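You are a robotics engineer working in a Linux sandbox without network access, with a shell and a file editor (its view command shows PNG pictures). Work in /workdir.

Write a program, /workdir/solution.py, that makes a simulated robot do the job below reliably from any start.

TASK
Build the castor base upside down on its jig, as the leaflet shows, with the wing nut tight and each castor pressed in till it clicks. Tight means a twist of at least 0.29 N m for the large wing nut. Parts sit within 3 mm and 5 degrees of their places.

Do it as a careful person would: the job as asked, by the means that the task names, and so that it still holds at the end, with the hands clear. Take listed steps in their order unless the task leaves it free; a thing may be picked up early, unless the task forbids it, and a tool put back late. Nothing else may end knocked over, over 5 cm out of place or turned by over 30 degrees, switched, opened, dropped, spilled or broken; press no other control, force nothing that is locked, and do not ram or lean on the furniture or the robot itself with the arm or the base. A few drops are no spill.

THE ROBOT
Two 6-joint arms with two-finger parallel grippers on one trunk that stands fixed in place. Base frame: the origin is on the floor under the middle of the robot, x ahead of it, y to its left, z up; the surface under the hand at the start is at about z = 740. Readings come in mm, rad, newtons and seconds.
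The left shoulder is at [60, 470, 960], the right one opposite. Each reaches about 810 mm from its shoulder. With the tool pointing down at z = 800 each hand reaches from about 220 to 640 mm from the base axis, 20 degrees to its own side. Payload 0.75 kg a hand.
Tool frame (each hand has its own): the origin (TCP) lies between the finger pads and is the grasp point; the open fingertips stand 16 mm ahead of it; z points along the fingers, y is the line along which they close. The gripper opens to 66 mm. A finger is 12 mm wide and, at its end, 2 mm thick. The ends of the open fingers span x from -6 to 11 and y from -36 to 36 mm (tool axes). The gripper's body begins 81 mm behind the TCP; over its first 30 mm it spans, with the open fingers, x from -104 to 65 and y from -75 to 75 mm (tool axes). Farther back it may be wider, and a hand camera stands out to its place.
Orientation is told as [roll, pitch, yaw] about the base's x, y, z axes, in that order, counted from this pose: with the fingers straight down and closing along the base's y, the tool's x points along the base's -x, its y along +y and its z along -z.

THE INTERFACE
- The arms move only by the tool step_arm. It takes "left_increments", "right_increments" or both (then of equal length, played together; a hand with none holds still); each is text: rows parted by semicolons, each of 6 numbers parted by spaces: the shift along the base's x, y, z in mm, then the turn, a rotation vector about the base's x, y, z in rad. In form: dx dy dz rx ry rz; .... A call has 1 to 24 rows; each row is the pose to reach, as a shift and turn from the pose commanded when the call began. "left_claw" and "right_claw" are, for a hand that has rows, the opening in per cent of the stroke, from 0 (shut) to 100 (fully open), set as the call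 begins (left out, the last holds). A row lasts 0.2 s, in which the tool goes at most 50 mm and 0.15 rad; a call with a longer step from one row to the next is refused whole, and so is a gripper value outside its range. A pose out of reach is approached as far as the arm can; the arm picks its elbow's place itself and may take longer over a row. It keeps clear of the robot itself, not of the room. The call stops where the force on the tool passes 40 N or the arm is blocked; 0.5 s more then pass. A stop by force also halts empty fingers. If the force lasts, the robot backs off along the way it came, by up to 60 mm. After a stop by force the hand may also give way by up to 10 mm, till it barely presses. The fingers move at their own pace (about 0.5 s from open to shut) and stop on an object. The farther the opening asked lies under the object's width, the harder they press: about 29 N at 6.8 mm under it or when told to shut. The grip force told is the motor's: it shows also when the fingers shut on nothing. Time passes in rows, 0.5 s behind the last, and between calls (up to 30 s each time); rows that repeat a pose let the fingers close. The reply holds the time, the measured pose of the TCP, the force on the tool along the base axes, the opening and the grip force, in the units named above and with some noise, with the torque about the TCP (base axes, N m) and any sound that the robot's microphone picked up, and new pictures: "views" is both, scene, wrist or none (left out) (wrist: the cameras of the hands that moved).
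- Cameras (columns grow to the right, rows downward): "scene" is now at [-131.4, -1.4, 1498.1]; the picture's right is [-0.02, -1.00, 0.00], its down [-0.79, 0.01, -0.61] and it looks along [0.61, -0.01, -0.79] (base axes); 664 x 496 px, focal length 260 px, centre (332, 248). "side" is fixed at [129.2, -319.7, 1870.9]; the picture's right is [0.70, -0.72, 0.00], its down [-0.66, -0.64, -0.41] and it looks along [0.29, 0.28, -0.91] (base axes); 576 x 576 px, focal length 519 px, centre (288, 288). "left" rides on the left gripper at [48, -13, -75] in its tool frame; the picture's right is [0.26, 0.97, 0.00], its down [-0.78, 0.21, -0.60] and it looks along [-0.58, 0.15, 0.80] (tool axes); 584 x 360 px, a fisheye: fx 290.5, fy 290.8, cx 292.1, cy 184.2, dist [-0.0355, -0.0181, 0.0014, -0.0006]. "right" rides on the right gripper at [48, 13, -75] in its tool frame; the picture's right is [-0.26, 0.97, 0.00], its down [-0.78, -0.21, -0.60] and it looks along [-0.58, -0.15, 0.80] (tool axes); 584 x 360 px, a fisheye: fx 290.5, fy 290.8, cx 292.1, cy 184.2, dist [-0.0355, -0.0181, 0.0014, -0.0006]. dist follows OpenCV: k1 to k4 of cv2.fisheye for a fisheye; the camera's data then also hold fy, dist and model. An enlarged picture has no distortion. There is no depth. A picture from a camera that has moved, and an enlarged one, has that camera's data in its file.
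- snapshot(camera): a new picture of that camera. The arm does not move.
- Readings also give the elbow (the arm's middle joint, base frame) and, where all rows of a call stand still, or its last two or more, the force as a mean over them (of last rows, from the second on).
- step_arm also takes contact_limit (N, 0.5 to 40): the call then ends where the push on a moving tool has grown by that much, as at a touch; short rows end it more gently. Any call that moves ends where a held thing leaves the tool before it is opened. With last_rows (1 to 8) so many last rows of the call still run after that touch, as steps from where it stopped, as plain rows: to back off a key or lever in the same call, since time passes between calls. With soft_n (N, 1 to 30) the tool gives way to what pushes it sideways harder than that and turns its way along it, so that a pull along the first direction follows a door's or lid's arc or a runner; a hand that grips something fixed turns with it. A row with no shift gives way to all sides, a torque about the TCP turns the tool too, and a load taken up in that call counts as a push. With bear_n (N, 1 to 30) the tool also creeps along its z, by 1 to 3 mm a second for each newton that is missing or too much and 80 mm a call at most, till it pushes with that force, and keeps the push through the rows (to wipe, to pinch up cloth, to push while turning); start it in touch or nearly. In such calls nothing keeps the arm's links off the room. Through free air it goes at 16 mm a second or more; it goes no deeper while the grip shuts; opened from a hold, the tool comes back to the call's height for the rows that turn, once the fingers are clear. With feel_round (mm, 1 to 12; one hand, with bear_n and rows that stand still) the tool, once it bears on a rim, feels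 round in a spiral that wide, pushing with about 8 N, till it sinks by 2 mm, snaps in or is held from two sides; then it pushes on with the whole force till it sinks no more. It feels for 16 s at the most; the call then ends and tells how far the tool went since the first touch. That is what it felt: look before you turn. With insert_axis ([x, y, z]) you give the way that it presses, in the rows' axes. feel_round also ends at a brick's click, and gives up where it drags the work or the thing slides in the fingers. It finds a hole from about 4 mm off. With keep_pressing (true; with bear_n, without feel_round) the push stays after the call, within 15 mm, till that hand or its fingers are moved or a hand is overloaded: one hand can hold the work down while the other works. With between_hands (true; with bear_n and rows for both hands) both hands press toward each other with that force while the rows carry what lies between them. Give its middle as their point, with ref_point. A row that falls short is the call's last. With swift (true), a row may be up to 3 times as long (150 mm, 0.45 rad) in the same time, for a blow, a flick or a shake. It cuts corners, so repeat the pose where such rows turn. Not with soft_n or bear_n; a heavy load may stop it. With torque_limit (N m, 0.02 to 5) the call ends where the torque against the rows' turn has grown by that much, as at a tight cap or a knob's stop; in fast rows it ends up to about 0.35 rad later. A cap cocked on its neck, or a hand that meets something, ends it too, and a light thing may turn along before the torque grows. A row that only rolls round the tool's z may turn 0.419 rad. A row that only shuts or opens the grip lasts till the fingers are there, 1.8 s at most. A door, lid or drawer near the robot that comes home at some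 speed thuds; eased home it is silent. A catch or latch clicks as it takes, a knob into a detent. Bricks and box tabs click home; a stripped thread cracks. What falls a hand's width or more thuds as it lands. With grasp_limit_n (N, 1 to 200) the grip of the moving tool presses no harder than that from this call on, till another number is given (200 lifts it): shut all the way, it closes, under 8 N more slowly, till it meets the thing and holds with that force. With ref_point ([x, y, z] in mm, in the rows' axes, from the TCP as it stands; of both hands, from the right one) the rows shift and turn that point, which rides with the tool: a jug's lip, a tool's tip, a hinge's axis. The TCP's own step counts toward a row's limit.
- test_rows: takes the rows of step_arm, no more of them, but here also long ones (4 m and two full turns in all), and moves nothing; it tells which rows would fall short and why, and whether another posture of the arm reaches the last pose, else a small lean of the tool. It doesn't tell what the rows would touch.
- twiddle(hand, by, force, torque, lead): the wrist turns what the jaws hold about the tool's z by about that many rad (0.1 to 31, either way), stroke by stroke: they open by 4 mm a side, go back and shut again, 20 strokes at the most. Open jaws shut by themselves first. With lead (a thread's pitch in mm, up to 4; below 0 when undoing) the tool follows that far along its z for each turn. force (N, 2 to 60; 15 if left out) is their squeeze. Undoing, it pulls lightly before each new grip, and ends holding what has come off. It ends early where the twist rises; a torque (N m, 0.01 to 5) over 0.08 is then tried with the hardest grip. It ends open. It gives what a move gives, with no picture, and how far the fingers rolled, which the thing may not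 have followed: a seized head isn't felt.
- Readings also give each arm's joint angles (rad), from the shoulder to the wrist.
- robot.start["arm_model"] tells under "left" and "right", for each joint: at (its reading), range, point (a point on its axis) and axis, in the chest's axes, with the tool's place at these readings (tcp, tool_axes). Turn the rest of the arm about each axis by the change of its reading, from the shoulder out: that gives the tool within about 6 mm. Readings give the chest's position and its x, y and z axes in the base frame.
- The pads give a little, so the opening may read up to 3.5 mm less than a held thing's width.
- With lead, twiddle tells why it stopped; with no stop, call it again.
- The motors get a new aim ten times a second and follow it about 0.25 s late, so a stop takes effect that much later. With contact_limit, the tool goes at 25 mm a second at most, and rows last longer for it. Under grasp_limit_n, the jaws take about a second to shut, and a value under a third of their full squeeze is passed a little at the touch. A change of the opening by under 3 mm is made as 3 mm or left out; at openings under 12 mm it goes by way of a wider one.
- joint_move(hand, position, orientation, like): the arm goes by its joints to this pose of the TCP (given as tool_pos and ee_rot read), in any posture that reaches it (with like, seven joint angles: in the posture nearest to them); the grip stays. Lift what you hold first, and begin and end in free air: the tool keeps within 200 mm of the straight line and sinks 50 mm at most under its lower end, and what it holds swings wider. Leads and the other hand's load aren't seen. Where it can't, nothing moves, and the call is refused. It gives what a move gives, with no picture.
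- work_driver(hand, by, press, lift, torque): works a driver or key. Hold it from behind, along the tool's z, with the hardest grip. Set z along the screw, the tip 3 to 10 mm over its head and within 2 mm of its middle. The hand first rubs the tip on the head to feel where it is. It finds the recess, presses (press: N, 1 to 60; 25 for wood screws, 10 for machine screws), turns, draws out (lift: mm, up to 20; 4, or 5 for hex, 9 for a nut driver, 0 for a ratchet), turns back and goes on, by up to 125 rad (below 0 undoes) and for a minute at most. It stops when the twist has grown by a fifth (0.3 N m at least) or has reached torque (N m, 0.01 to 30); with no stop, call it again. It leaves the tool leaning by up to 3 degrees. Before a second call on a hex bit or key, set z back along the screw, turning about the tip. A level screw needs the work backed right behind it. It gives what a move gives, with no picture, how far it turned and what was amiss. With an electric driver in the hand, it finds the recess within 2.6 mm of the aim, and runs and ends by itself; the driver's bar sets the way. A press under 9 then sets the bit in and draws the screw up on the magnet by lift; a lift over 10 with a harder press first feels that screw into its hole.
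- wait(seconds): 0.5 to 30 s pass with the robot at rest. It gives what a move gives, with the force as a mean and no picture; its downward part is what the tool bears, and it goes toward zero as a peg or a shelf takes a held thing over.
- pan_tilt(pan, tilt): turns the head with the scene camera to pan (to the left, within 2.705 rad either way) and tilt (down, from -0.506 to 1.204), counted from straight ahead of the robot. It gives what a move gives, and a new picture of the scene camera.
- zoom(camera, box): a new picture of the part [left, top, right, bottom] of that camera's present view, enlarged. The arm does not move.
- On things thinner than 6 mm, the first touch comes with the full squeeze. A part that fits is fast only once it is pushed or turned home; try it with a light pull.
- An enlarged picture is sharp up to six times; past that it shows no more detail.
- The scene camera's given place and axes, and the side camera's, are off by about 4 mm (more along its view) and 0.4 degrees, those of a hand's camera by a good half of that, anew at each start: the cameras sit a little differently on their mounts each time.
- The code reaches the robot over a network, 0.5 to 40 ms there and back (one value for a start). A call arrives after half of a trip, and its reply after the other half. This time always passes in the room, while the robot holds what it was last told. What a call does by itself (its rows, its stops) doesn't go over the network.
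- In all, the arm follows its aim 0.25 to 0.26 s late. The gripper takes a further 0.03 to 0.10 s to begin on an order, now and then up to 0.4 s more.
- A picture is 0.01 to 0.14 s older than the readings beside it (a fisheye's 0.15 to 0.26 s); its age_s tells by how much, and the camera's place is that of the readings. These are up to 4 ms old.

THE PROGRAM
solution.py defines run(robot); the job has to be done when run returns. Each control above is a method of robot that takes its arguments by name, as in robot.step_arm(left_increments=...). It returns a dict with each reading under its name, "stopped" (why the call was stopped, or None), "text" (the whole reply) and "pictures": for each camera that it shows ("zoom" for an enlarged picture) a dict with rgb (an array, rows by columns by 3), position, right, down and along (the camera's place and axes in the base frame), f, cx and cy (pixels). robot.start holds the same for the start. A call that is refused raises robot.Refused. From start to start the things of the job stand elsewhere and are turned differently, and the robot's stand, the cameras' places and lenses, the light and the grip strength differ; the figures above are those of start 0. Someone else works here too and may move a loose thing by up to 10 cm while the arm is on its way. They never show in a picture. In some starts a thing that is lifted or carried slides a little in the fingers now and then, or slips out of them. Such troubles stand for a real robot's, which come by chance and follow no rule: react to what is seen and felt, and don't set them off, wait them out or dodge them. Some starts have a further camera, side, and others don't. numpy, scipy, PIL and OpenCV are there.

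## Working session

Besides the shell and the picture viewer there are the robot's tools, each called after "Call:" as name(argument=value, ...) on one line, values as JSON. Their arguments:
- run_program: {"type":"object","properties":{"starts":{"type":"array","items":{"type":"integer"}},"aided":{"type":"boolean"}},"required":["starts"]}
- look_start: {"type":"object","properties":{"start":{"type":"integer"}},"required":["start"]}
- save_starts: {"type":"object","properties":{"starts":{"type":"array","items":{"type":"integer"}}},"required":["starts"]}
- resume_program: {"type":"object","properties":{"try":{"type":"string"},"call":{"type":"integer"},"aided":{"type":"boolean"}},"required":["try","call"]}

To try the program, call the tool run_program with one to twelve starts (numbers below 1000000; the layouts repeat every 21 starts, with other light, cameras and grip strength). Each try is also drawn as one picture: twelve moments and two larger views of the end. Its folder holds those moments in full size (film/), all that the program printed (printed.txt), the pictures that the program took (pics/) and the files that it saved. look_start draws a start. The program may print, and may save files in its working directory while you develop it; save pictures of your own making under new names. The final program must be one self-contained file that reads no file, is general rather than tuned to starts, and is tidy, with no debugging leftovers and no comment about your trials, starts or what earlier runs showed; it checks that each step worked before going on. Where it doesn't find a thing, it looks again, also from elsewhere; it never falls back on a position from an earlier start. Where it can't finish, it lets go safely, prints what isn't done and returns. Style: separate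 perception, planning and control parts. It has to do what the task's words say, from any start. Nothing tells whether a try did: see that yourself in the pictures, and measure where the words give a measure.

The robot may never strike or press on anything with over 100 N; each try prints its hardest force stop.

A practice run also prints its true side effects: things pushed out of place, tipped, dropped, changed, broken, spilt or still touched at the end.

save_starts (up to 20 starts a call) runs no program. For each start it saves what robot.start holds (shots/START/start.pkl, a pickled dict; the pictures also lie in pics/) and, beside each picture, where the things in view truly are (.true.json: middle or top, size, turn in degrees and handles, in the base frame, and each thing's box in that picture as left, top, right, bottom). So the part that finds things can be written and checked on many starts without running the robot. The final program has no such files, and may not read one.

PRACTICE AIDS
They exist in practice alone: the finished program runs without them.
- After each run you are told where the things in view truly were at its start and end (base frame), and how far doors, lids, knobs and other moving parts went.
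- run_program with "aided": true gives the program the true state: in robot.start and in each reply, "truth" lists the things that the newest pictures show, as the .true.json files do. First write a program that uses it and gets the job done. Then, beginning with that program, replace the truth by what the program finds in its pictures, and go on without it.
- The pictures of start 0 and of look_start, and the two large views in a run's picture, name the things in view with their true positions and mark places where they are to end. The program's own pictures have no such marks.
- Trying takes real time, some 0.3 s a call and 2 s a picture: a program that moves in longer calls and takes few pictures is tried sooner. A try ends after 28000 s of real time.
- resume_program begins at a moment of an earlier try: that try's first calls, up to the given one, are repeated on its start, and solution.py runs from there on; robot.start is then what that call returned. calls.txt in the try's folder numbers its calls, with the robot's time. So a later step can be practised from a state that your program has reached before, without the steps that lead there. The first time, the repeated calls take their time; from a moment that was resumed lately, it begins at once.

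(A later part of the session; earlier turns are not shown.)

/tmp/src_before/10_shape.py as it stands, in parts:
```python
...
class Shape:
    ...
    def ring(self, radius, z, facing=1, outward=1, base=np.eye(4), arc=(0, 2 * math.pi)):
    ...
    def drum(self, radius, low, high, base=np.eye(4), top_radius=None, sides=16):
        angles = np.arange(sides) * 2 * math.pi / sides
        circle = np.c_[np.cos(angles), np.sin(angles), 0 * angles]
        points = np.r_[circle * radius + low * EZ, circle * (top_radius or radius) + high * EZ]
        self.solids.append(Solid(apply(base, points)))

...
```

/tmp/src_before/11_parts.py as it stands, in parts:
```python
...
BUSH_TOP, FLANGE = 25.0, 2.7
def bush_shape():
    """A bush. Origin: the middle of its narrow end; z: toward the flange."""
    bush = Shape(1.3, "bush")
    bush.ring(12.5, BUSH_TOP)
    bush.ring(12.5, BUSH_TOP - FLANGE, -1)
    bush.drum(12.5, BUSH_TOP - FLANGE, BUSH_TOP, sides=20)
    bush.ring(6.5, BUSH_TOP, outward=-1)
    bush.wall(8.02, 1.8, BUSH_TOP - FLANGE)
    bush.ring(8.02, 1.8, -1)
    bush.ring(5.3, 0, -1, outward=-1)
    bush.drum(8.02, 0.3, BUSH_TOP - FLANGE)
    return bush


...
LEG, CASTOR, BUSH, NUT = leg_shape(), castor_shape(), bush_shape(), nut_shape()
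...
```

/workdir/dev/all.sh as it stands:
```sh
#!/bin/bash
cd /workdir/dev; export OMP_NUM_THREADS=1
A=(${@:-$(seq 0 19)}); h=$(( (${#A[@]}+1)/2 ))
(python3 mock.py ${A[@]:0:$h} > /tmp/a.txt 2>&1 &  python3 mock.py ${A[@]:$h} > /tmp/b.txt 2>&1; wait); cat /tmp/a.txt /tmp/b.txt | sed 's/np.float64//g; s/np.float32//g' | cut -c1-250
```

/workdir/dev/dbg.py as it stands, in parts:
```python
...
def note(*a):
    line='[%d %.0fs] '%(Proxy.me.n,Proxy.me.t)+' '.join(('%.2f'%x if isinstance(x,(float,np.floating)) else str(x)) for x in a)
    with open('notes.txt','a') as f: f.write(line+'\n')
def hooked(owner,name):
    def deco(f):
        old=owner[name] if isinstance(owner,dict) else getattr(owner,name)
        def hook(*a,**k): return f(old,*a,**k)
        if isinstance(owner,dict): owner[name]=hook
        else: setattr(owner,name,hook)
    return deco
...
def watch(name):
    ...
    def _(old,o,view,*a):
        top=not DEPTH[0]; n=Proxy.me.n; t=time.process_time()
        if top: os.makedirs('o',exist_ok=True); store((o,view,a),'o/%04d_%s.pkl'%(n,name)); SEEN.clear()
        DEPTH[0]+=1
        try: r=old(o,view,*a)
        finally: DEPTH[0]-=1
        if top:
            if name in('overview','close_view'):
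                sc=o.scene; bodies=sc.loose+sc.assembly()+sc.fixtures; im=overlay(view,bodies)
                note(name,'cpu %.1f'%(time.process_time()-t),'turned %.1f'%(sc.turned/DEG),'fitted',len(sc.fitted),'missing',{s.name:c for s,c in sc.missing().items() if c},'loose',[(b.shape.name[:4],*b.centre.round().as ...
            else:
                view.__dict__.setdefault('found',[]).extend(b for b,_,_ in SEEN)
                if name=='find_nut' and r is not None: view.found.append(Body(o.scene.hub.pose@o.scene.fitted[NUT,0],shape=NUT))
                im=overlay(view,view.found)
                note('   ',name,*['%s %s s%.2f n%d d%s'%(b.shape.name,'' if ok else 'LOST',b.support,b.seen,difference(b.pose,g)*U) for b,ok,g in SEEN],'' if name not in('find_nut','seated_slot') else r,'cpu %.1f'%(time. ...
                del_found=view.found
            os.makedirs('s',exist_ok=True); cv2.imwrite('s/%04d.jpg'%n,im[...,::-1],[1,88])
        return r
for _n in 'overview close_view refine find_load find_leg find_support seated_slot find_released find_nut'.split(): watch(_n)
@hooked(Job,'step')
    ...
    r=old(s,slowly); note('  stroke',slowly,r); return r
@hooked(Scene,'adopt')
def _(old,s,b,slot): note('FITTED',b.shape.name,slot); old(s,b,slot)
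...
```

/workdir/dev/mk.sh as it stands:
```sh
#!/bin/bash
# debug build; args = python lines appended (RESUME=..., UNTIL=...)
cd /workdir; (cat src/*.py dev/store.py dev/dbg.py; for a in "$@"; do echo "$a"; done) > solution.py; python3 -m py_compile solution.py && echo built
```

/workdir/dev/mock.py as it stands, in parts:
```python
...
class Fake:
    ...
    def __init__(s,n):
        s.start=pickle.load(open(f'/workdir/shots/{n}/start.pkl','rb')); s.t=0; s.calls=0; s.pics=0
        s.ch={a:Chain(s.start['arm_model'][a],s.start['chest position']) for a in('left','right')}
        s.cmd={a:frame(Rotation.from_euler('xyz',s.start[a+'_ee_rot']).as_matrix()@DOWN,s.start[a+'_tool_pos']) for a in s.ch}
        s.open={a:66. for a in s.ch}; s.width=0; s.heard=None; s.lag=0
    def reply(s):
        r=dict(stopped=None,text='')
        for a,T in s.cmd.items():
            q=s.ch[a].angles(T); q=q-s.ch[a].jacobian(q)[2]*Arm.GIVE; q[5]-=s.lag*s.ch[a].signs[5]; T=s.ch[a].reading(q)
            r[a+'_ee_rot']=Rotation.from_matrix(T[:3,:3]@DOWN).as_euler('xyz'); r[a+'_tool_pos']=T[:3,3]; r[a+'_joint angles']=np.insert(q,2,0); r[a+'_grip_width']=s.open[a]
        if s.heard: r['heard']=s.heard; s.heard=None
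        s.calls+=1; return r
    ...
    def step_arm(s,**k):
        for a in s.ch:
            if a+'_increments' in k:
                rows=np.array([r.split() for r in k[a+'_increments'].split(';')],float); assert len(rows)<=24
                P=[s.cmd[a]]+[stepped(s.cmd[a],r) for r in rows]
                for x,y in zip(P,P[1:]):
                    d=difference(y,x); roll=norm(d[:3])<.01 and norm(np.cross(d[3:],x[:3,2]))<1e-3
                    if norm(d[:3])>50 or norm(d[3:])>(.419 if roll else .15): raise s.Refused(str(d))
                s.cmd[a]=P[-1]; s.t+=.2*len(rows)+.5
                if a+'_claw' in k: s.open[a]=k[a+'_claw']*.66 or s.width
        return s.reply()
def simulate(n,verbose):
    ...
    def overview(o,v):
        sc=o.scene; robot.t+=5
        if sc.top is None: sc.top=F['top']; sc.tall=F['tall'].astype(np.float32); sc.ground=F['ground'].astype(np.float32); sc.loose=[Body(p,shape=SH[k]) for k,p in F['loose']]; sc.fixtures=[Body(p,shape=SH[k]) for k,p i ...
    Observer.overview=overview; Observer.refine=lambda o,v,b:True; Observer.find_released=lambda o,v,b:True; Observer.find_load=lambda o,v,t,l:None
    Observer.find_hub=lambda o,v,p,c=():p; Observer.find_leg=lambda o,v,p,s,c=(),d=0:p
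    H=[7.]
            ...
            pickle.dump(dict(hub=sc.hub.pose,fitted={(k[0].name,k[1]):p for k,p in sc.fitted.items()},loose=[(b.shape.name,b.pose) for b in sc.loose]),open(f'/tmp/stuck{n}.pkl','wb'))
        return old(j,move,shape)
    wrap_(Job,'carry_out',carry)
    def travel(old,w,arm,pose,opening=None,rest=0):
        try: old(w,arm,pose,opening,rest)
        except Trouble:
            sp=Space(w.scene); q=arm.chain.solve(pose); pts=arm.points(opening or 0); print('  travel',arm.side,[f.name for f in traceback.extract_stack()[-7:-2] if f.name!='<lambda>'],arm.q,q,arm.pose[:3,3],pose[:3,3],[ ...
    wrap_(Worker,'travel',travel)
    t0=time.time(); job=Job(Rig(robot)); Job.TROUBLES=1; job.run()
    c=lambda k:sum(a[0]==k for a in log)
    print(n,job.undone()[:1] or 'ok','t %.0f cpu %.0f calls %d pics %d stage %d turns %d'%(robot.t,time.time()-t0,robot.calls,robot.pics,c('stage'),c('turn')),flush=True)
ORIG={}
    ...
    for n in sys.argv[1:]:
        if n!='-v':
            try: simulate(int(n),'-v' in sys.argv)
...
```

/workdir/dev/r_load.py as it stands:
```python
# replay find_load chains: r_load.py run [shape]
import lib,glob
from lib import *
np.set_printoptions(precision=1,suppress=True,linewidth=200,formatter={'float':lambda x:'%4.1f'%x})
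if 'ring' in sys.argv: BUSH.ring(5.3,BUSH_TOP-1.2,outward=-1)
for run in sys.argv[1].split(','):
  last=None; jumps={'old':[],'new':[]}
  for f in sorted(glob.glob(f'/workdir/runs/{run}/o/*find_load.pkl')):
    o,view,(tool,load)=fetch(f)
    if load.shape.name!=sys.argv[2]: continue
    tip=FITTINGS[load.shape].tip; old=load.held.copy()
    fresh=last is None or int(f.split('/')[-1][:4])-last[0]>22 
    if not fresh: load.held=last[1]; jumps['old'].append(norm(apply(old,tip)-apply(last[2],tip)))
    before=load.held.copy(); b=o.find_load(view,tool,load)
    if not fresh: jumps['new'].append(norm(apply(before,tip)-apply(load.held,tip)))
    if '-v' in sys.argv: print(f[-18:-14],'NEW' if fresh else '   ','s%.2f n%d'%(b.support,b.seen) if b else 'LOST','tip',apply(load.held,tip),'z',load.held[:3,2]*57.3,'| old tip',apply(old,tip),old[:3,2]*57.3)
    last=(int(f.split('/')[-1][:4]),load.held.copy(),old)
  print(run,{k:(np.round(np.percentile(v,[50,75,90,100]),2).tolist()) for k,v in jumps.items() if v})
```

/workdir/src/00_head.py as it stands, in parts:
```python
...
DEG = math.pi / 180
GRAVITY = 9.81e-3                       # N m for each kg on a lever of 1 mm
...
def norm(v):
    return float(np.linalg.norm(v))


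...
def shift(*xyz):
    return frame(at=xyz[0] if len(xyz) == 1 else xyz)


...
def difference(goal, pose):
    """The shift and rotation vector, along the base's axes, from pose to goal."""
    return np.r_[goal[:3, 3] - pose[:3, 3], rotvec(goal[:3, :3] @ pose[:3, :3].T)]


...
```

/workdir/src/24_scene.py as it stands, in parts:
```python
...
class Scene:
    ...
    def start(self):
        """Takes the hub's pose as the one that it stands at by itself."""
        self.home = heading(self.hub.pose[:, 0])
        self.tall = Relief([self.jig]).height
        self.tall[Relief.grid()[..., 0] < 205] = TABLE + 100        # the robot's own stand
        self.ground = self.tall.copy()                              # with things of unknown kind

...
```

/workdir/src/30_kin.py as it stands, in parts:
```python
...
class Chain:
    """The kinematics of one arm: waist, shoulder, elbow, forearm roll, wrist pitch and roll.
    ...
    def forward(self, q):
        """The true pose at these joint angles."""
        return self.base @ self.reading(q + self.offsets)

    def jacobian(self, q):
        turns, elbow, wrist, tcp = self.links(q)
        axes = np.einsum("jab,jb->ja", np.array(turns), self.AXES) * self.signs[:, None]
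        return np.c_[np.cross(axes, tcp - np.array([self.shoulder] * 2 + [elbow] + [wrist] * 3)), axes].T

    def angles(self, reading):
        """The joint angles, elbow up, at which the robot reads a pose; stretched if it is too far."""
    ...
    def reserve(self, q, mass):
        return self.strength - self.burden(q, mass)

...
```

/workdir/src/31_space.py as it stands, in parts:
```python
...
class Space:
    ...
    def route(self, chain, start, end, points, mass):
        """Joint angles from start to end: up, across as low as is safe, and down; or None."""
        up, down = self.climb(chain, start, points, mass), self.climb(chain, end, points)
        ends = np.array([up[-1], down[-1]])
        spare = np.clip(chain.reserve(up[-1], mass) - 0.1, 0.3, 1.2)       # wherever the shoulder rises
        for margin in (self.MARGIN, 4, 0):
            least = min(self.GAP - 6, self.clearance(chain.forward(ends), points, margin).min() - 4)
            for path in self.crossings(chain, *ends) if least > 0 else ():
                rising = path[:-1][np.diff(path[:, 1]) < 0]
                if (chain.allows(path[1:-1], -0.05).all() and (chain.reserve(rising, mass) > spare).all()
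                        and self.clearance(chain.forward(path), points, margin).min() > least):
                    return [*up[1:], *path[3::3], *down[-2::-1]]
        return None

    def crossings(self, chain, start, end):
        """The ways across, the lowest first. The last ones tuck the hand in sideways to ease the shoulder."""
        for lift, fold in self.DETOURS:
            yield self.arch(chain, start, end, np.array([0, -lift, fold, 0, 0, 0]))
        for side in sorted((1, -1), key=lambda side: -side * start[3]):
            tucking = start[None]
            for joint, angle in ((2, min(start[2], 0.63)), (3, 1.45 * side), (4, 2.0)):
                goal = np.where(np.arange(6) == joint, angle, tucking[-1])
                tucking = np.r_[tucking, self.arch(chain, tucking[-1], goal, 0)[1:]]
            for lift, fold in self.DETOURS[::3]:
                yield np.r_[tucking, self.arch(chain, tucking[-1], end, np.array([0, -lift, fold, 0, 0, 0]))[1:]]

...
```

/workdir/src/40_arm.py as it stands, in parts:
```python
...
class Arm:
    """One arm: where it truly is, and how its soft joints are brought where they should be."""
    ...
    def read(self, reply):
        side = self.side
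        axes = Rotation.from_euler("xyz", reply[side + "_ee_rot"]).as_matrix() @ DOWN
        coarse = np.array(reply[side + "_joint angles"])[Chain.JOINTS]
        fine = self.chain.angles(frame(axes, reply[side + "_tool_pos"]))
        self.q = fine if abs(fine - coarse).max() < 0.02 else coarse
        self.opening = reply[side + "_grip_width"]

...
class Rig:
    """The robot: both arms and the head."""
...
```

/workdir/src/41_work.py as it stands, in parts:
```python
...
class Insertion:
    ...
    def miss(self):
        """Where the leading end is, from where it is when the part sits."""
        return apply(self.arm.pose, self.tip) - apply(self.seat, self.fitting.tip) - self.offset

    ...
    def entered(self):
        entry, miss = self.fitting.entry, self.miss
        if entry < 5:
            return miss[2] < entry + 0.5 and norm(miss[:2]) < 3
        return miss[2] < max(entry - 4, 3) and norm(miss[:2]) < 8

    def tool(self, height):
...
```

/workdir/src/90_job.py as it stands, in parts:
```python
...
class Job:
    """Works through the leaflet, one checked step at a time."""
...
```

View /workdir/viz/a.png

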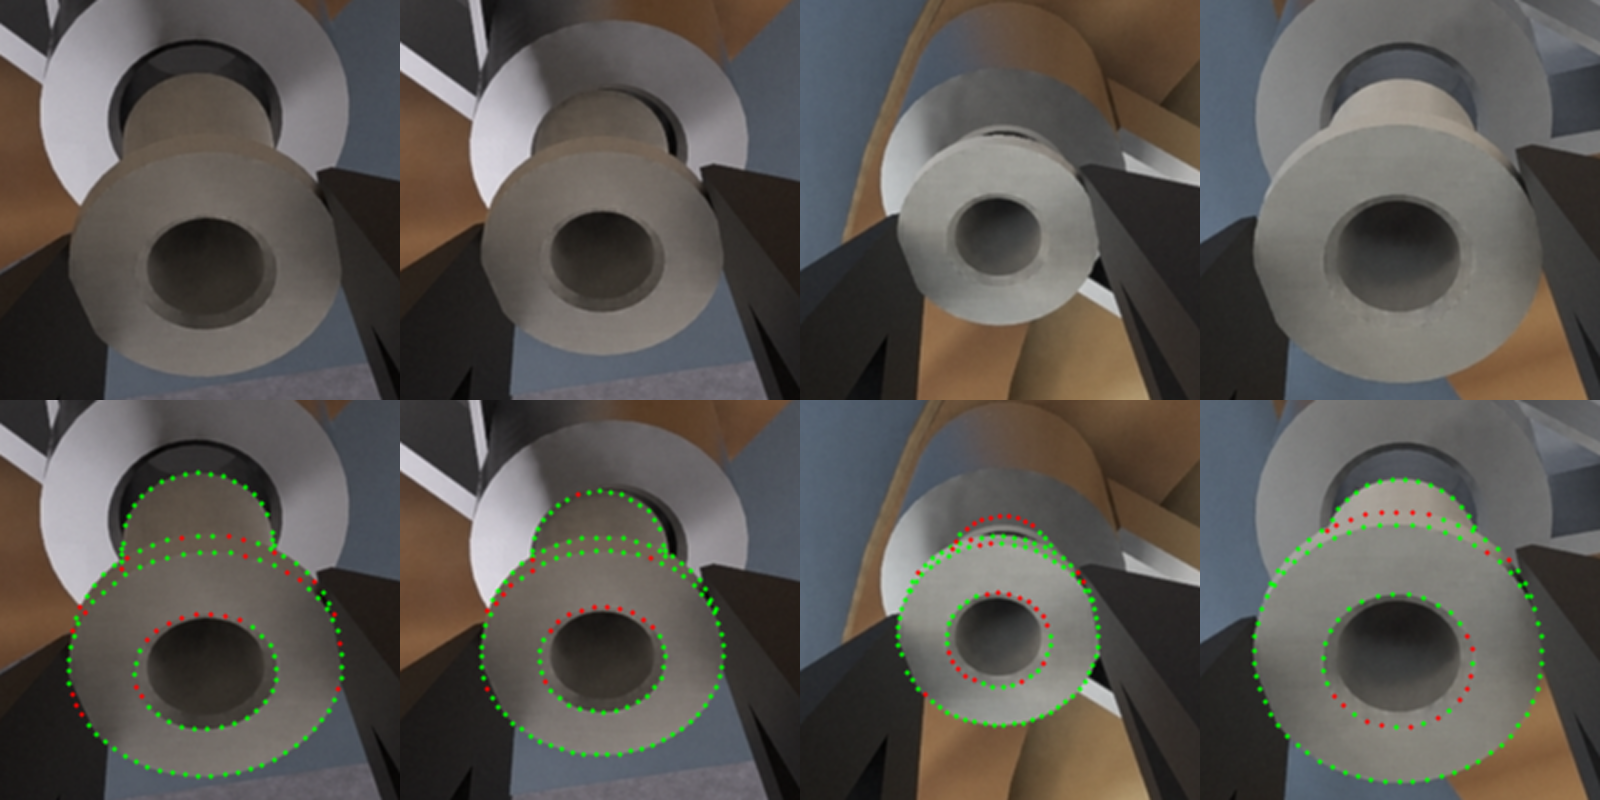

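```bash
cd /workdir && python3 - <<'EOF'
def sub(f,a,b,c=1):
    s=open('src/'+f).read(); assert s.count(a)==1,(f,a,s.count(a)); open('src/'+f,'w').write(s.replace(a,b))
sub('11_parts.py','''    bush.drum(12.5, BUSH_TOP - FLANGE, BUSH_TOP, sides=20)
    bush.ring(6.5, BUSH_TOP, outward=-1)
''','''    bush.drum(12.5, BUSH_TOP - FLANGE, BUSH_TOP - 1.2, sides=20)        # leaves the chamfer in sight
    for x, y in ((11, 0), (-11, 0), (0, 11), (0, -11)):
        bush.drum(1, BUSH_TOP - 1.2, BUSH_TOP, shift(x, y, 0), sides=3)
    bush.ring(6.5, BUSH_TOP, outward=-1)
    bush.ring(5.3, BUSH_TOP - 1.2, outward=-1)
''')
sub('41_work.py','''        entry, miss = self.fitting.entry, self.miss
        if entry < 5:
            return miss[2] < entry + 0.5 and norm(miss[:2]) < 3
        return miss[2] < max(entry - 4, 3) and norm(miss[:2]) < 8
''','''        """Whether the leading end is down in the mouth or, for the nut, on the start of the thread."""
        above, across = (0.5, 3) if self.shape is NUT else (-4, 8)
        return self.miss[2] < self.fitting.entry + above and norm(self.miss[:2]) < across
''')
EOF
cd dev; sed -i 's/fresh=last is None or .*/fresh=last is None or norm(untwist(inverse(old)@last[3])*U)>1e-3 if 0 else last is None or int(f.split("\/")[-1][:4])-last[0]>12/' r_load.py; export OMP_NUM_THREADS=1; python3 r_load.py 029_start28,029_start37 bush -v | cut -c1-150; grep -n "def resting" -A22 ../src/22_search.py ../src/23_survey.py
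```

```text
0075 NEW s0.64 n173 tip [11.6  0.0 33.9] z [-16.1  0.0 -55.0] | old tip [10.8 -0.0 33.7] [-15.8  0.1 -55.1]
1001 NEW s0.70 n156 tip [ 3.8  0.0 34.5] z [-0.1 -0.0 -57.3] | old tip [ 3.4 -0.1 34.4] [-0.1  0.1 -57.3]
1005     s0.73 n156 tip [ 3.8  0.0 34.5] z [-0.1 -0.0 -57.3] | old tip [ 3.8  0.1 34.6] [-0.1 -0.1 -57.3]
1007     s0.74 n140 tip [ 3.7  0.0 34.5] z [ 0.2 -0.0 -57.3] | old tip [ 3.8  0.0 34.6] [-0.1 -0.0 -57.3]
1021 NEW s0.66 n156 tip [ 3.1  0.3 35.3] z [ 0.4 -0.7 -57.3] | old tip [ 3.6  0.5 35.7] [ 0.4 -0.9 -57.3]
1028     s0.67 n155 tip [ 3.0  0.2 35.5] z [ 0.3 -0.5 -57.3] | old tip [ 3.0  0.2 35.5] [ 0.4 -0.6 -57.3]
1034     s0.68 n155 tip [ 3.1  0.2 35.4] z [ 0.3 -0.5 -57.3] | old tip [ 3.0  0.1 35.6] [ 0.3 -0.5 -57.3]
1036     s0.68 n137 tip [ 2.6  0.2 35.6] z [ 1.1 -0.5 -57.3] | old tip [ 3.0  0.2 35.6] [ 0.3 -0.5 -57.3]
1049 NEW s0.69 n175 tip [10.9  0.0 33.6] z [-16.3  0.0 -54.9] | old tip [10.9  0.1 33.6] [-16.0 -0.1 -55.0]
1053     s0.67 n175 tip [11.0  0.0 33.6] z [-16.4  0.0 -54.9] | old tip [10.9 -0.0 33.8] [-16.3  0.0 -54.9]
1055     s0.69 n142 tip [10.8  0.0 33.7] z [-15.9 -0.0 -55.1] | old tip [10.9  0.0 33.8] [-16.4  0.0 -54.9]
1079 NEW s0.65 n167 tip [ 8.3  0.0 34.3] z [-8.7 -0.1 -56.6] | old tip [ 7.2 -0.0 33.0] [-8.1  0.1 -56.7]
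1084     s0.67 n167 tip [ 8.4 -0.0 34.2] z [-8.8 -0.0 -56.6] | old tip [ 8.2  0.0 34.4] [-8.6 -0.1 -56.7]
1086     s0.68 n141 tip [ 6.8  0.2 34.2] z [-5.8 -0.4 -57.0] | old tip [ 8.3 -0.0 34.4] [-8.8  0.0 -56.6]
1091     s0.67 n147 tip [ 6.5  0.4 34.2] z [-5.0 -1.0 -57.1] | old tip [ 6.4  0.6 34.5] [-5.1 -1.5 -57.1]
1093     s0.70 n141 tip [ 6.4  0.5 34.2] z [-4.9 -1.2 -57.1] | old tip [ 6.5  0.6 34.2] [-5.1 -1.5 -57.1]
1109 NEW s0.69 n173 tip [10.3 -0.1 35.0] z [-16.0  0.2 -55.0] | old tip [10.3  0.3 34.8] [-15.9 -0.4 -55.0]
1115     s0.68 n173 tip [10.3 -0.1 34.9] z [-16.1  0.3 -55.0] | old tip [10.2 -0.1 35.1] [-16.0  0.3 -55.0]
1118     s0.69 n173 tip [10.3 -0.1 34.9] z [-16.0  0.3 -55.0] | old tip [10.3 -0.1 35.1] [-16.1  0.3 -55.0]
1121     s0.69 n173 tip [10.4 -0.1 34.9] z [-16.1  0.3 -55.0] | old tip [10.3 -0.1 35.1] [-16.1  0.3 -55.0]
1123     s0.72 n142 tip [10.1 -0.1 35.1] z [-15.6  0.2 -55.1] | old tip [10.3 -0.1 35.1] [-16.1  0.3 -55.0]
029_start28 {'old': [0.2, 0.49, 1.34, 2.03], 'new': [0.12, 0.26, 0.44, 1.57]}
0062 NEW s0.65 n166 tip [ 7.8  0.0 34.4] z [-8.6 -0.1 -56.7] | old tip [ 7.0 -0.1 34.5] [-8.4  0.1 -56.7]
0078 NEW s0.67 n155 tip [ 2.2 -0.3 35.9] z [-0.1  0.8 -57.3] | old tip [ 3.0 -0.1 36.2] [-0.2  0.1 -57.3]
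0097 NEW s0.70 n172 tip [ 9.9  0.4 34.7] z [-15.6 -0.9 -55.1] | old tip [ 8.9  0.1 35.1] [-15.4 -0.1 -55.2]
0734 NEW s0.65 n154 tip [ 3.1  0.1 35.5] z [ 0.4 -0.1 -57.3] | old tip [ 3.5  0.1 35.5] [ 0.5 -0.1 -57.3]
0738     s0.65 n155 tip [ 3.1  0.1 35.5] z [ 0.4 -0.1 -57.3] | old tip [ 3.1  0.1 35.7] [ 0.3 -0.1 -57.3]
0740     s0.65 n139 tip [ 3.0  0.0 35.5] z [ 0.7 -0.1 -57.3] | old tip [ 3.1  0.1 35.6] [ 0.4 -0.1 -57.3]
0756 NEW s0.69 n155 tip [ 3.7  0.2 35.5] z [ 0.0 -0.5 -57.3] | old tip [ 2.7  0.2 35.6] [ 0.3 -0.3 -57.3]
0761     s0.71 n155 tip [ 3.7  0.2 35.5] z [-0.0 -0.5 -57.3] | old tip [ 3.7  0.3 35.6] [-0.0 -0.6 -57.3]
0763     s0.71 n139 tip [ 3.6  0.2 35.5] z [ 0.3 -0.6 -57.3] | old tip [ 3.7  0.2 35.6] [-0.0 -0.5 -57.3]
0780 NEW s0.67 n156 tip [ 4.3  0.2 35.7] z [-0.0 -0.6 -57.3] | old tip [ 5.2  0.0 35.6] [-0.2 -0.0 -57.3]
0787     s0.65 n156 tip [ 4.1  0.3 35.9] z [-0.0 -0.7 -57.3] | old tip [ 4.1  0.3 36.0] [-0.0 -0.8 -57.3]
0789     s0.68 n140 tip [ 3.6  0.3 36.2] z [ 0.9 -0.8 -57.3] | old tip [ 4.0  0.3 36.1] [ 0.0 -0.9 -57.3]
0806 NEW s0.64 n179 tip [19.4  0.3 31.5] z [-37.1 -0.7 -43.7] | old tip [20.2 -0.0 31.6] [-37.0  0.1 -43.8]
0813     s0.63 n179 tip [19.4  0.3 31.6] z [-37.1 -0.7 -43.7] | old tip [19.3  0.4 31.8] [-37.1 -0.9 -43.6]
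0817     s0.61 n179 tip [19.4  0.3 31.6] z [-37.1 -0.7 -43.6] | old tip [19.4  0.3 31.7] [-37.1 -0.7 -43.6]
0819     s0.62 n179 tip [19.4  0.3 31.5] z [-37.2 -0.7 -43.6] | old tip [19.4  0.3 31.7] [-37.2 -0.7 -43.5]
0827     s0.61 n179 tip [19.4  0.3 31.5] z [-37.2 -0.7 -43.5] | old tip [19.5  0.4 31.6] [-37.3 -0.7 -43.5]
0833     s0.60 n179 tip [19.4  0.3 31.5] z [-37.3 -0.7 -43.5] | old tip [19.4  0.3 31.7] [-37.3 -0.7 -43.5]
0835     s0.62 n179 tip [19.5  0.3 31.5] z [-37.4 -0.7 -43.4] | old tip [19.4  0.3 31.7] [-37.3 -0.8 -43.5]
0843     s0.64 n178 tip [19.4  0.3 31.6] z [-37.4 -0.7 -43.4] | old tip [19.5  0.3 31.6] [-37.4 -0.8 -43.4]
0847     s0.63 n178 tip [19.5  0.3 31.5] z [-37.4 -0.7 -43.4] | old tip [19.4  0.3 31.8] [-37.4 -0.8 -43.4]
0849     s0.63 n147 tip [19.3  0.3 31.7] z [-37.2 -0.7 -43.6] | old tip [19.5  0.3 31.6] [-37.4 -0.7 -43.4]
0901 NEW s0.57 n134 tip [28.5 -3.0 19.8] z [-56.2  7.9 -7.6] | old tip [27.4  0.1 19.3] [-56.4 -0.2 -10.2]
0903     s0.58 n135 tip [28.5 -3.1 19.9] z [-56.2  8.1 -7.8] | old tip [28.5 -3.0 19.8] [-56.2  7.9 -7.6]
0924 NEW s0.73 n117 tip [-5.9 -0.0 33.3] z [24.0  0.1 -52.0] | old tip [-6.0 -0.1 32.9] [23.4  0.1 -52.3]
0929     s0.74 n117 tip [-6.1 -0.0 33.3] z [24.3  0.0 -51.9] | old tip [-6.3  0.1 33.3] [24.8 -0.2 -51.7]
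0931     s0.77 n117 tip [-6.2 -0.0 33.3] z [24.6 -0.0 -51.8] | old tip [-6.4  0.2 33.3] [24.9 -0.6 -51.6]
029_start37 {'old': [0.14, 0.55, 1.03, 3.34], 'new': [0.1, 0.16, 0.2, 0.63]}
../src/22_search.py:143:def resting(shape, ups, turns, symmetry=1):
../src/22_search.py-144-    """The poses of a shape on a level support: each of its directions in ups on top, at each turn."""
../src/22_search.py-145-    poses = []
../src/22_search.py-146-    for up in map(unit, ups):
../src/22_search.py-147-        level = swing(up, EZ) if up[2] > -0.999 else rot(EX * math.pi)
../src/22_search.py-148-        height = -(shape.points @ up).min()
../src/22_search.py-149-        poses += [frame(rot(EZ * k * 2 * math.pi / turns / symmetry) @ level, height * EZ)
../src/22_search.py-150-                  for k in range(turns)]
../src/22_search.py-151-    return np.array(poses)
```

```bash
cd /workdir && python3 - <<'EOF'
def sub(f,a,b,c=1):
    s=open(f).read(); assert s.count(a)==1,(f,a,s.count(a)); open(f,'w').write(s.replace(a,b))
sub('src/11_parts.py','''    for x, y in ((11, 0), (-11, 0), (0, 11), (0, -11)):
        bush.drum(1, BUSH_TOP - 1.2, BUSH_TOP, shift(x, y, 0), sides=3)
''','')
sub('dev/mock.py',"for k,p in F['fix']]\n","for k,p in F['fix']]\n        return []\n")
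sub('dev/mock.py',"q=q-s.ch[a].jacobian(q)[2]*Arm.GIVE;","m=next((x.mass for x in s.arms if x.side==a),0); q=q-s.ch[a].jacobian(q)[2]*(Arm.GIVE+GRAVITY*m/Chain.STIFFNESS);")
sub('dev/mock.py',"s.t=0; s.calls=0; s.pics=0","s.t=0; s.calls=0; s.pics=0; s.arms=[]; s.worst=9; s.tuck=0")
sub('dev/mock.py',"                s.cmd[a]=P[-1];","""                Q=s.ch[a].angles(np.array(P)); m=next((x.mass for x in s.arms if x.side==a),0); up=np.diff(Q[:,1])<-.003
                if up.any(): s.worst=min(s.worst,s.ch[a].reserve(Q[:-1][up],m).min())
                s.tuck+=((abs(Q[:,4]-2)<.04)&(abs(abs(Q[:,3])-1.45)<.06)).any()
                s.cmd[a]=P[-1];""")
sub('dev/mock.py',"job=Job(Rig(robot));","rig=Rig(robot); robot.arms=rig.arms; job=Job(rig);")
sub('dev/mock.py',"c('turn')),flush","c('turn')),'worst %.2f tuck %d'%(robot.worst,robot.tuck),flush")
EOF
time dev/all.sh
```

```text
0 ok t 780 cpu 32 calls 513 pics 124 stage 5 turns 7 worst 0.46 tuck 0
1 ok t 853 cpu 34 calls 542 pics 126 stage 6 turns 6 worst 0.74 tuck 0
2 ok t 843 cpu 30 calls 534 pics 124 stage 5 turns 7 worst 0.37 tuck 0
3 ok t 890 cpu 26 calls 560 pics 127 stage 5 turns 10 worst -0.28 tuck 0
4 ok t 970 cpu 41 calls 624 pics 139 stage 9 turns 10 worst 0.43 tuck 0
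5 ok t 886 cpu 25 calls 552 pics 124 stage 4 turns 10 worst -0.81 tuck 1
6 ok t 862 cpu 31 calls 542 pics 125 stage 5 turns 8 worst 0.38 tuck 0
7 ok t 828 cpu 26 calls 525 pics 120 stage 4 turns 6 worst 0.21 tuck 2
8 ok t 877 cpu 34 calls 557 pics 130 stage 7 turns 7 worst 0.53 tuck 0
9 ok t 865 cpu 31 calls 559 pics 130 stage 7 turns 7 worst 0.35 tuck 0
10 ok t 829 cpu 28 calls 522 pics 123 stage 5 turns 6 worst 0.21 tuck 0
11 ok t 991 cpu 45 calls 616 pics 138 stage 10 turns 6 worst -0.16 tuck 0
12 ok t 858 cpu 30 calls 543 pics 126 stage 6 turns 6 worst 0.78 tuck 0
13 ok t 886 cpu 25 calls 560 pics 124 stage 4 turns 10 worst 0.07 tuck 0
14 ok t 863 cpu 30 calls 543 pics 126 stage 6 turns 6 worst 0.74 tuck 0
15 ok t 915 cpu 33 calls 579 pics 130 stage 7 turns 7 worst 0.51 tuck 0
16 ok t 954 cpu 48 calls 604 pics 137 stage 9 turns 8 worst 0.60 tuck 0
17 ok t 875 cpu 33 calls 550 pics 126 stage 6 turns 6 worst 0.39 tuck 2
18 ok t 818 cpu 23 calls 520 pics 120 stage 3 turns 9 worst -0.38 tuck 1
19 ok t 782 cpu 24 calls 511 pics 121 stage 4 turns 7 worst 0.66 tuck 0
real	5m17.666s
user	10m5.883s
sys	0m14.845s
```

```bash
cd /workdir && python3 - <<'EOF'
def sub(f,a,b,c=1):
    s=open(f).read(); assert s.count(a)==1,(f,a,s.count(a)); open(f,'w').write(s.replace(a,b))
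sub('dev/mock.py',"                s.tuck+=((abs(Q[:,4]-2)<.04)&(abs(abs(Q[:,3])-1.45)<.06)).any()\n","""                tk=((abs(Q[:,4]-2)<.04)&(abs(abs(Q[:,3])-1.45)<.06)).any(); s.tuck+=tk
                if '-w' in sys.argv and (tk or up.any() and s.ch[a].reserve(Q[:-1][up],m).min()<.25): print('   ',a,m,'tuck' if tk else '',[f.name for f in traceback.extract_stack()[-8:-3] if f.name!='<lambda>'],np.array2string(Q[0],precision=2),np.array2string(Q[-1],precision=2),len(rows),np.array2string(s.ch[a].reserve(Q[:-1][up],m)[:5],precision=2),np.array2string(np.diff(Q[:,1])[up][:5],precision=3))
""")
sub('dev/mock.py',"if n!='-v':","if n[0]!='-':")
EOF
cd dev; export OMP_NUM_THREADS=1; (python3 mock.py -w 3 5 7 11 > /tmp/a.txt & python3 mock.py -w 13 17 18 10 > /tmp/b.txt; wait); cat /tmp/a.txt /tmp/b.txt | sed 's/  */ /g'
```

```text
 right 0.4 ['carry_out', 'carry_out', 'lift', 'trace', 'follow'] [ 0.24 1.06 0.9 -0.19 0.53 0.3 ] [ 0.24 1.05 0.75 -0.16 0.76 0.26] 4 [-0.28] [-0.009]
3 ok t 890 cpu 26 calls 560 pics 127 stage 5 turns 10 worst -0.28 tuck 0
 right 0.4 ['carry_out', 'carry_out', 'lift', 'trace', 'follow'] [ 0.2 1.18 0.78 0.6 0.32 -0.72] [ 0.18 1.17 0.61 0.44 0.58 -0.54] 4 [-0.81] [-0.009]
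 right 0.4 tuck ['sight', 'travel', 'travel', 'follow'] [ 0.18 1.17 0.61 0.44 0.58 -0.54] [ 0.2 1.14 0.63 1.5 1.95 -0.56] 24 [0.88 0.87] [-0.021 -0.021]
5 ok t 886 cpu 25 calls 552 pics 124 stage 4 turns 10 worst -0.81 tuck 1
 right 0.4 ['carry_out', 'carry_out', 'lift', 'trace', 'follow'] [-0.01 0.97 1.09 -0.05 0.42 0.06] [-0.01 0.9 1.09 -0.04 0.47 0.06] 8 [0.23 0.22 0.21 0.22 0.24] [-0.008 -0.008 -0.01 -0.009 -0.009]
 right 0.0 tuck ['park', 'travel', 'travel', 'follow'] [ 0.72 0.83 0.96 -0. 1.18 0. ] [ 0.72 0.83 0.63 -1.46 2. -0.12] 24 [] []
 right 0.0 tuck ['park', 'travel', 'travel', 'follow'] [ 0.72 0.83 0.63 -1.46 2. -0.12] [-0.29 -0.26 1.77 -0. 1.62 0.01] 15 [3.68 3.93 4.22 4.54 4.89] [-0.073 -0.073 -0.073 -0.073 -0.073]
7 ok t 828 cpu 25 calls 525 pics 120 stage 4 turns 6 worst 0.21 tuck 2
 right 0.4 ['carry_out', 'carry_out', 'lift', 'trace', 'follow'] [-0.03 1.05 0.88 0.2 0.68 -0.37] [-0.03 1.04 0.74 0.18 0.88 -0.34] 4 [-0.16] [-0.009]
11 ok t 991 cpu 42 calls 616 pics 138 stage 10 turns 6 worst -0.16 tuck 0
 right 0.4 ['carry_out', 'carry_out', 'lift', 'trace', 'follow'] [ 0.14 1.03 1.07 1.04 0.47 -1.39] [ 0.14 0.96 1.08 0.99 0.5 -1.3 ] 8 [0.09 0.08 0.07 0.08 0.09] [-0.009 -0.009 -0.011 -0.01 -0.01 ]
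13 ok t 886 cpu 25 calls 560 pics 124 stage 4 turns 10 worst 0.07 tuck 0
 right 0.0 tuck ['park', 'travel', 'travel', 'follow'] [ 0.72 0.83 0.96 -0. 1.18 0. ] [ 0.72 0.83 0.63 -1.46 2. -0.12] 24 [] []
 right 0.0 tuck ['park', 'travel', 'travel', 'follow'] [ 0.72 0.83 0.63 -1.46 2. -0.12] [-0.29 -0.26 1.77 -0. 1.62 0.01] 15 [3.68 3.93 4.22 4.54 4.89] [-0.073 -0.073 -0.073 -0.073 -0.073]
17 ok t 875 cpu 28 calls 550 pics 126 stage 6 turns 6 worst 0.39 tuck 2
 right 0.4 ['carry_out', 'carry_out', 'lift', 'trace', 'follow'] [ 0.15 1.09 0.89 0.46 0.46 -0.64] [ 0.14 1.08 0.74 0.38 0.7 -0.54] 4 [-0.38] [-0.009]
 right 0.4 tuck ['sight', 'travel', 'travel', 'follow'] [ 0.14 1.08 0.74 0.38 0.7 -0.54] [ 0.17 1.03 0.65 1.43 1.94 -0.47] 24 [0.98 1.01] [-0.028 -0.028]
18 ok t 818 cpu 21 calls 520 pics 120 stage 3 turns 9 worst -0.38 tuck 1
 left 0.25 ['carry_out', 'carry_out', 'lift', 'trace', 'follow'] [ 0.29 1.15 0.74 -0.27 0.38 -2.8 ] [ 0.29 1.08 0.76 -0.25 0.42 -2.83] 8 [0.22 0.21 0.21 0.22 0.23] [-0.007 -0.007 -0.011 -0.009 -0.009]
10 ok t 829 cpu 26 calls 522 pics 123 stage 5 turns 6 worst 0.21 tuck 0
```

```bash
cd /workdir && python3 - <<'EOF'
def sub(f,a,b,c=1):
    s=open(f).read(); assert s.count(a)==1,(f,a,s.count(a)); open(f,'w').write(s.replace(a,b))
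sub('src/31_space.py','for path in self.crossings(chain, *ends) if least > 0 else ():','for path in self.crossings(chain, *ends, burdened=spare < 1.2) if least > 0 else ():')
sub('src/31_space.py','''    def crossings(self, chain, start, end):
        """The ways across, the lowest first. The last ones tuck the hand in sideways to ease the shoulder."""''','''    def crossings(self, chain, start, end, burdened):
        """The ways across, the lowest first. A burdened arm may first tuck its hand in sideways."""''')
sub('src/31_space.py','''        for side in sorted((1, -1), key=lambda side: -side * start[3]):''','''        for side in sorted((1, -1), key=lambda side: -side * start[3]) if burdened else ():''')
EOF
sed -n '/def climb/,$p' src/31_space.py; cd dev; export OMP_NUM_THREADS=1; (python3 mock.py -w 5 7 > /tmp/a.txt & python3 mock.py -w 17 18 > /tmp/b.txt; wait); cat /tmp/a.txt /tmp/b.txt | sed 's/  */ /g' | cut -c1-170
```

```text
    def climb(self, chain, q, points, mass=0.0):
        """The joint angles on the way up from q, as far as is needed and within reach."""
        pose, path = chain.forward(q), [q]
        rise = self.above(pose, points)[2, 3] - pose[2, 3]
        for height in np.linspace(0, rise, 1 + math.ceil((rise - 2) / 28))[1:]:
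            higher = chain.within_strength([path[-1], chain.solve(raised(pose, height))], mass)[1]
            if not chain.allows(higher) or abs(higher - path[-1]).max() > 0.6:
                break
            path.append(higher)
        return path

    def route(self, chain, start, end, points, mass):
        """Joint angles from start to end: up, across as low as is safe, and down; or None."""
        up, down = self.climb(chain, start, points, mass), self.climb(chain, end, points)
        ends = np.array([up[-1], down[-1]])
        spare = np.clip(chain.reserve(up[-1], mass) - 0.1, 0.3, 1.2)       # wherever the shoulder rises
        for margin in (self.MARGIN, 4, 0):
            least = min(self.GAP - 6, self.clearance(chain.forward(ends), points, margin).min() - 4)
            for path in self.crossings(chain, *ends, burdened=spare < 1.2) if least > 0 else ():
                rising = path[:-1][np.diff(path[:, 1]) < 0]
                if (chain.allows(path[1:-1], -0.05).all() and (chain.reserve(rising, mass) > spare).all()
                        and self.clearance(chain.forward(path), points, margin).min() > least):
                    return [*up[1:], *path[3::3], *down[-2::-1]]
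        return None

    def crossings(self, chain, start, end, burdened):
        """The ways across, the lowest first. A burdened arm may first tuck its hand in sideways."""
        for lift, fold in self.DETOURS:
            yield self.arch(chain, start, end, np.array([0, -lift, fold, 0, 0, 0]))
        for side in sorted((1, -1), key=lambda side: -side * start[3]) if burdened else ():
            tucking = start[None]
            for joint, angle in ((2, min(start[2], 0.63)), (3, 1.45 * side), (4, 2.0)):
                goal = np.where(np.arange(6) == joint, angle, tucking[-1])
                tucking = np.r_[tucking, self.arch(chain, tucking[-1], goal, 0)[1:]]
            for lift, fold in self.DETOURS[::3]:
                yield np.r_[tucking, self.arch(chain, tucking[-1], end, np.array([0, -lift, fold, 0, 0, 0]))[1:]]

    @staticmethod
    def arch(chain, start, end, bulge):
        """Joint angles from start to end, with a bulge between: three for each row of a move."""
        def sampled(count):
            share = np.linspace(0, 1, count + 1)[:, None]
            return start + (end - start) * share + bulge * np.minimum(4 * np.minimum(share, 1 - share), 1)
        coarse = sampled(8)
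        poses = chain.reading(coarse)
        steps = np.array([difference(a, b) for a, b in zip(poses[1:], poses)])
        rows = max(np.linalg.norm(steps[:, :3], axis=1).max() / 40, abs(np.diff(coarse, axis=0)).max() / 0.22,
                   np.linalg.norm(steps[:, 3:], axis=1).max() / 0.125) * 8
        return sampled(3 * max(1, math.ceil(rows)))
 right 0.4 ['carry_out', 'carry_out', 'lift', 'trace', 'follow'] [ 0.2 1.18 0.78 0.6 0.32 -0.72] [ 0.18 1.17 0.61 0.44 0.58 -0.54] 4 [-0.81] [-0.009]
 right 0.4 tuck ['sight', 'travel', 'travel', 'follow'] [ 0.18 1.17 0.61 0.44 0.58 -0.54] [ 0.2 1.14 0.63 1.5 1.95 -0.56] 24 [0.88 0.87] [-0.021 -0.021]
5 ok t 886 cpu 27 calls 552 pics 124 stage 4 turns 10 worst -0.81 tuck 1
 right 0.4 ['carry_out', 'carry_out', 'lift', 'trace', 'follow'] [-0.01 0.97 1.09 -0.05 0.42 0.06] [-0.01 0.9 1.09 -0.04 0.47 0.06] 8 [0.23 0.22 0.21 0.22 0.24] [-0.008 -
7 ok t 831 cpu 26 calls 526 pics 120 stage 4 turns 6 worst 0.21 tuck 0
17 ok t 878 cpu 30 calls 551 pics 126 stage 6 turns 6 worst 0.39 tuck 0
 right 0.4 ['carry_out', 'carry_out', 'lift', 'trace', 'follow'] [ 0.15 1.09 0.89 0.46 0.46 -0.64] [ 0.14 1.08 0.74 0.38 0.7 -0.54] 4 [-0.38] [-0.009]
 right 0.4 tuck ['sight', 'travel', 'travel', 'follow'] [ 0.14 1.08 0.74 0.38 0.7 -0.54] [ 0.17 1.03 0.65 1.43 1.94 -0.47] 24 [0.98 1.01] [-0.028 -0.028]
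18 ok t 818 cpu 22 calls 520 pics 120 stage 3 turns 9 worst -0.38 tuck 1
```

```bash
cd /workdir && python3 - <<'EOF'
def sub(f,a,b,c=1):
    s=open(f).read(); assert s.count(a)==1,(f,a,s.count(a)); open(f,'w').write(s.replace(a,b))
sub('dev/dbg.py',"find_released find_nut'.split()","find_released find_nut confirm'.split()")
sub('dev/dbg.py',"not in('find_nut','seated_slot')","not in('find_nut','seated_slot','confirm')")
sub('dev/dbg.py',"@hooked(Scene,'adopt')","""@hooked(Insertion,'slide')
def _(old,s,d): note('  slide'); old(s,d)
@hooked(Arm,'sync')
def _(old,arm,q=None):
    p,b=arm.pose,arm.bias/DEG; old(arm,q); note('  sync',arm.side,'moved',difference(arm.pose,p)*U,'bias was',b,'' if q is None else 'miss %s'%(difference(arm.pose,arm.chain.forward(q))*U),'strength %.1f res %.1f'%(arm.chain.strength,arm.reserve),arm.synced)
@hooked(Worker,'lift')
def _(old,w,arm):
    p=arm.pose; old(w,arm); note('  lift',difference(arm.pose,p)*U,'res %.2f'%arm.reserve)
@hooked(Scene,'adopt')""")
EOF
dev/mk.sh "Job.TROUBLES=8"
```

```text
built
```

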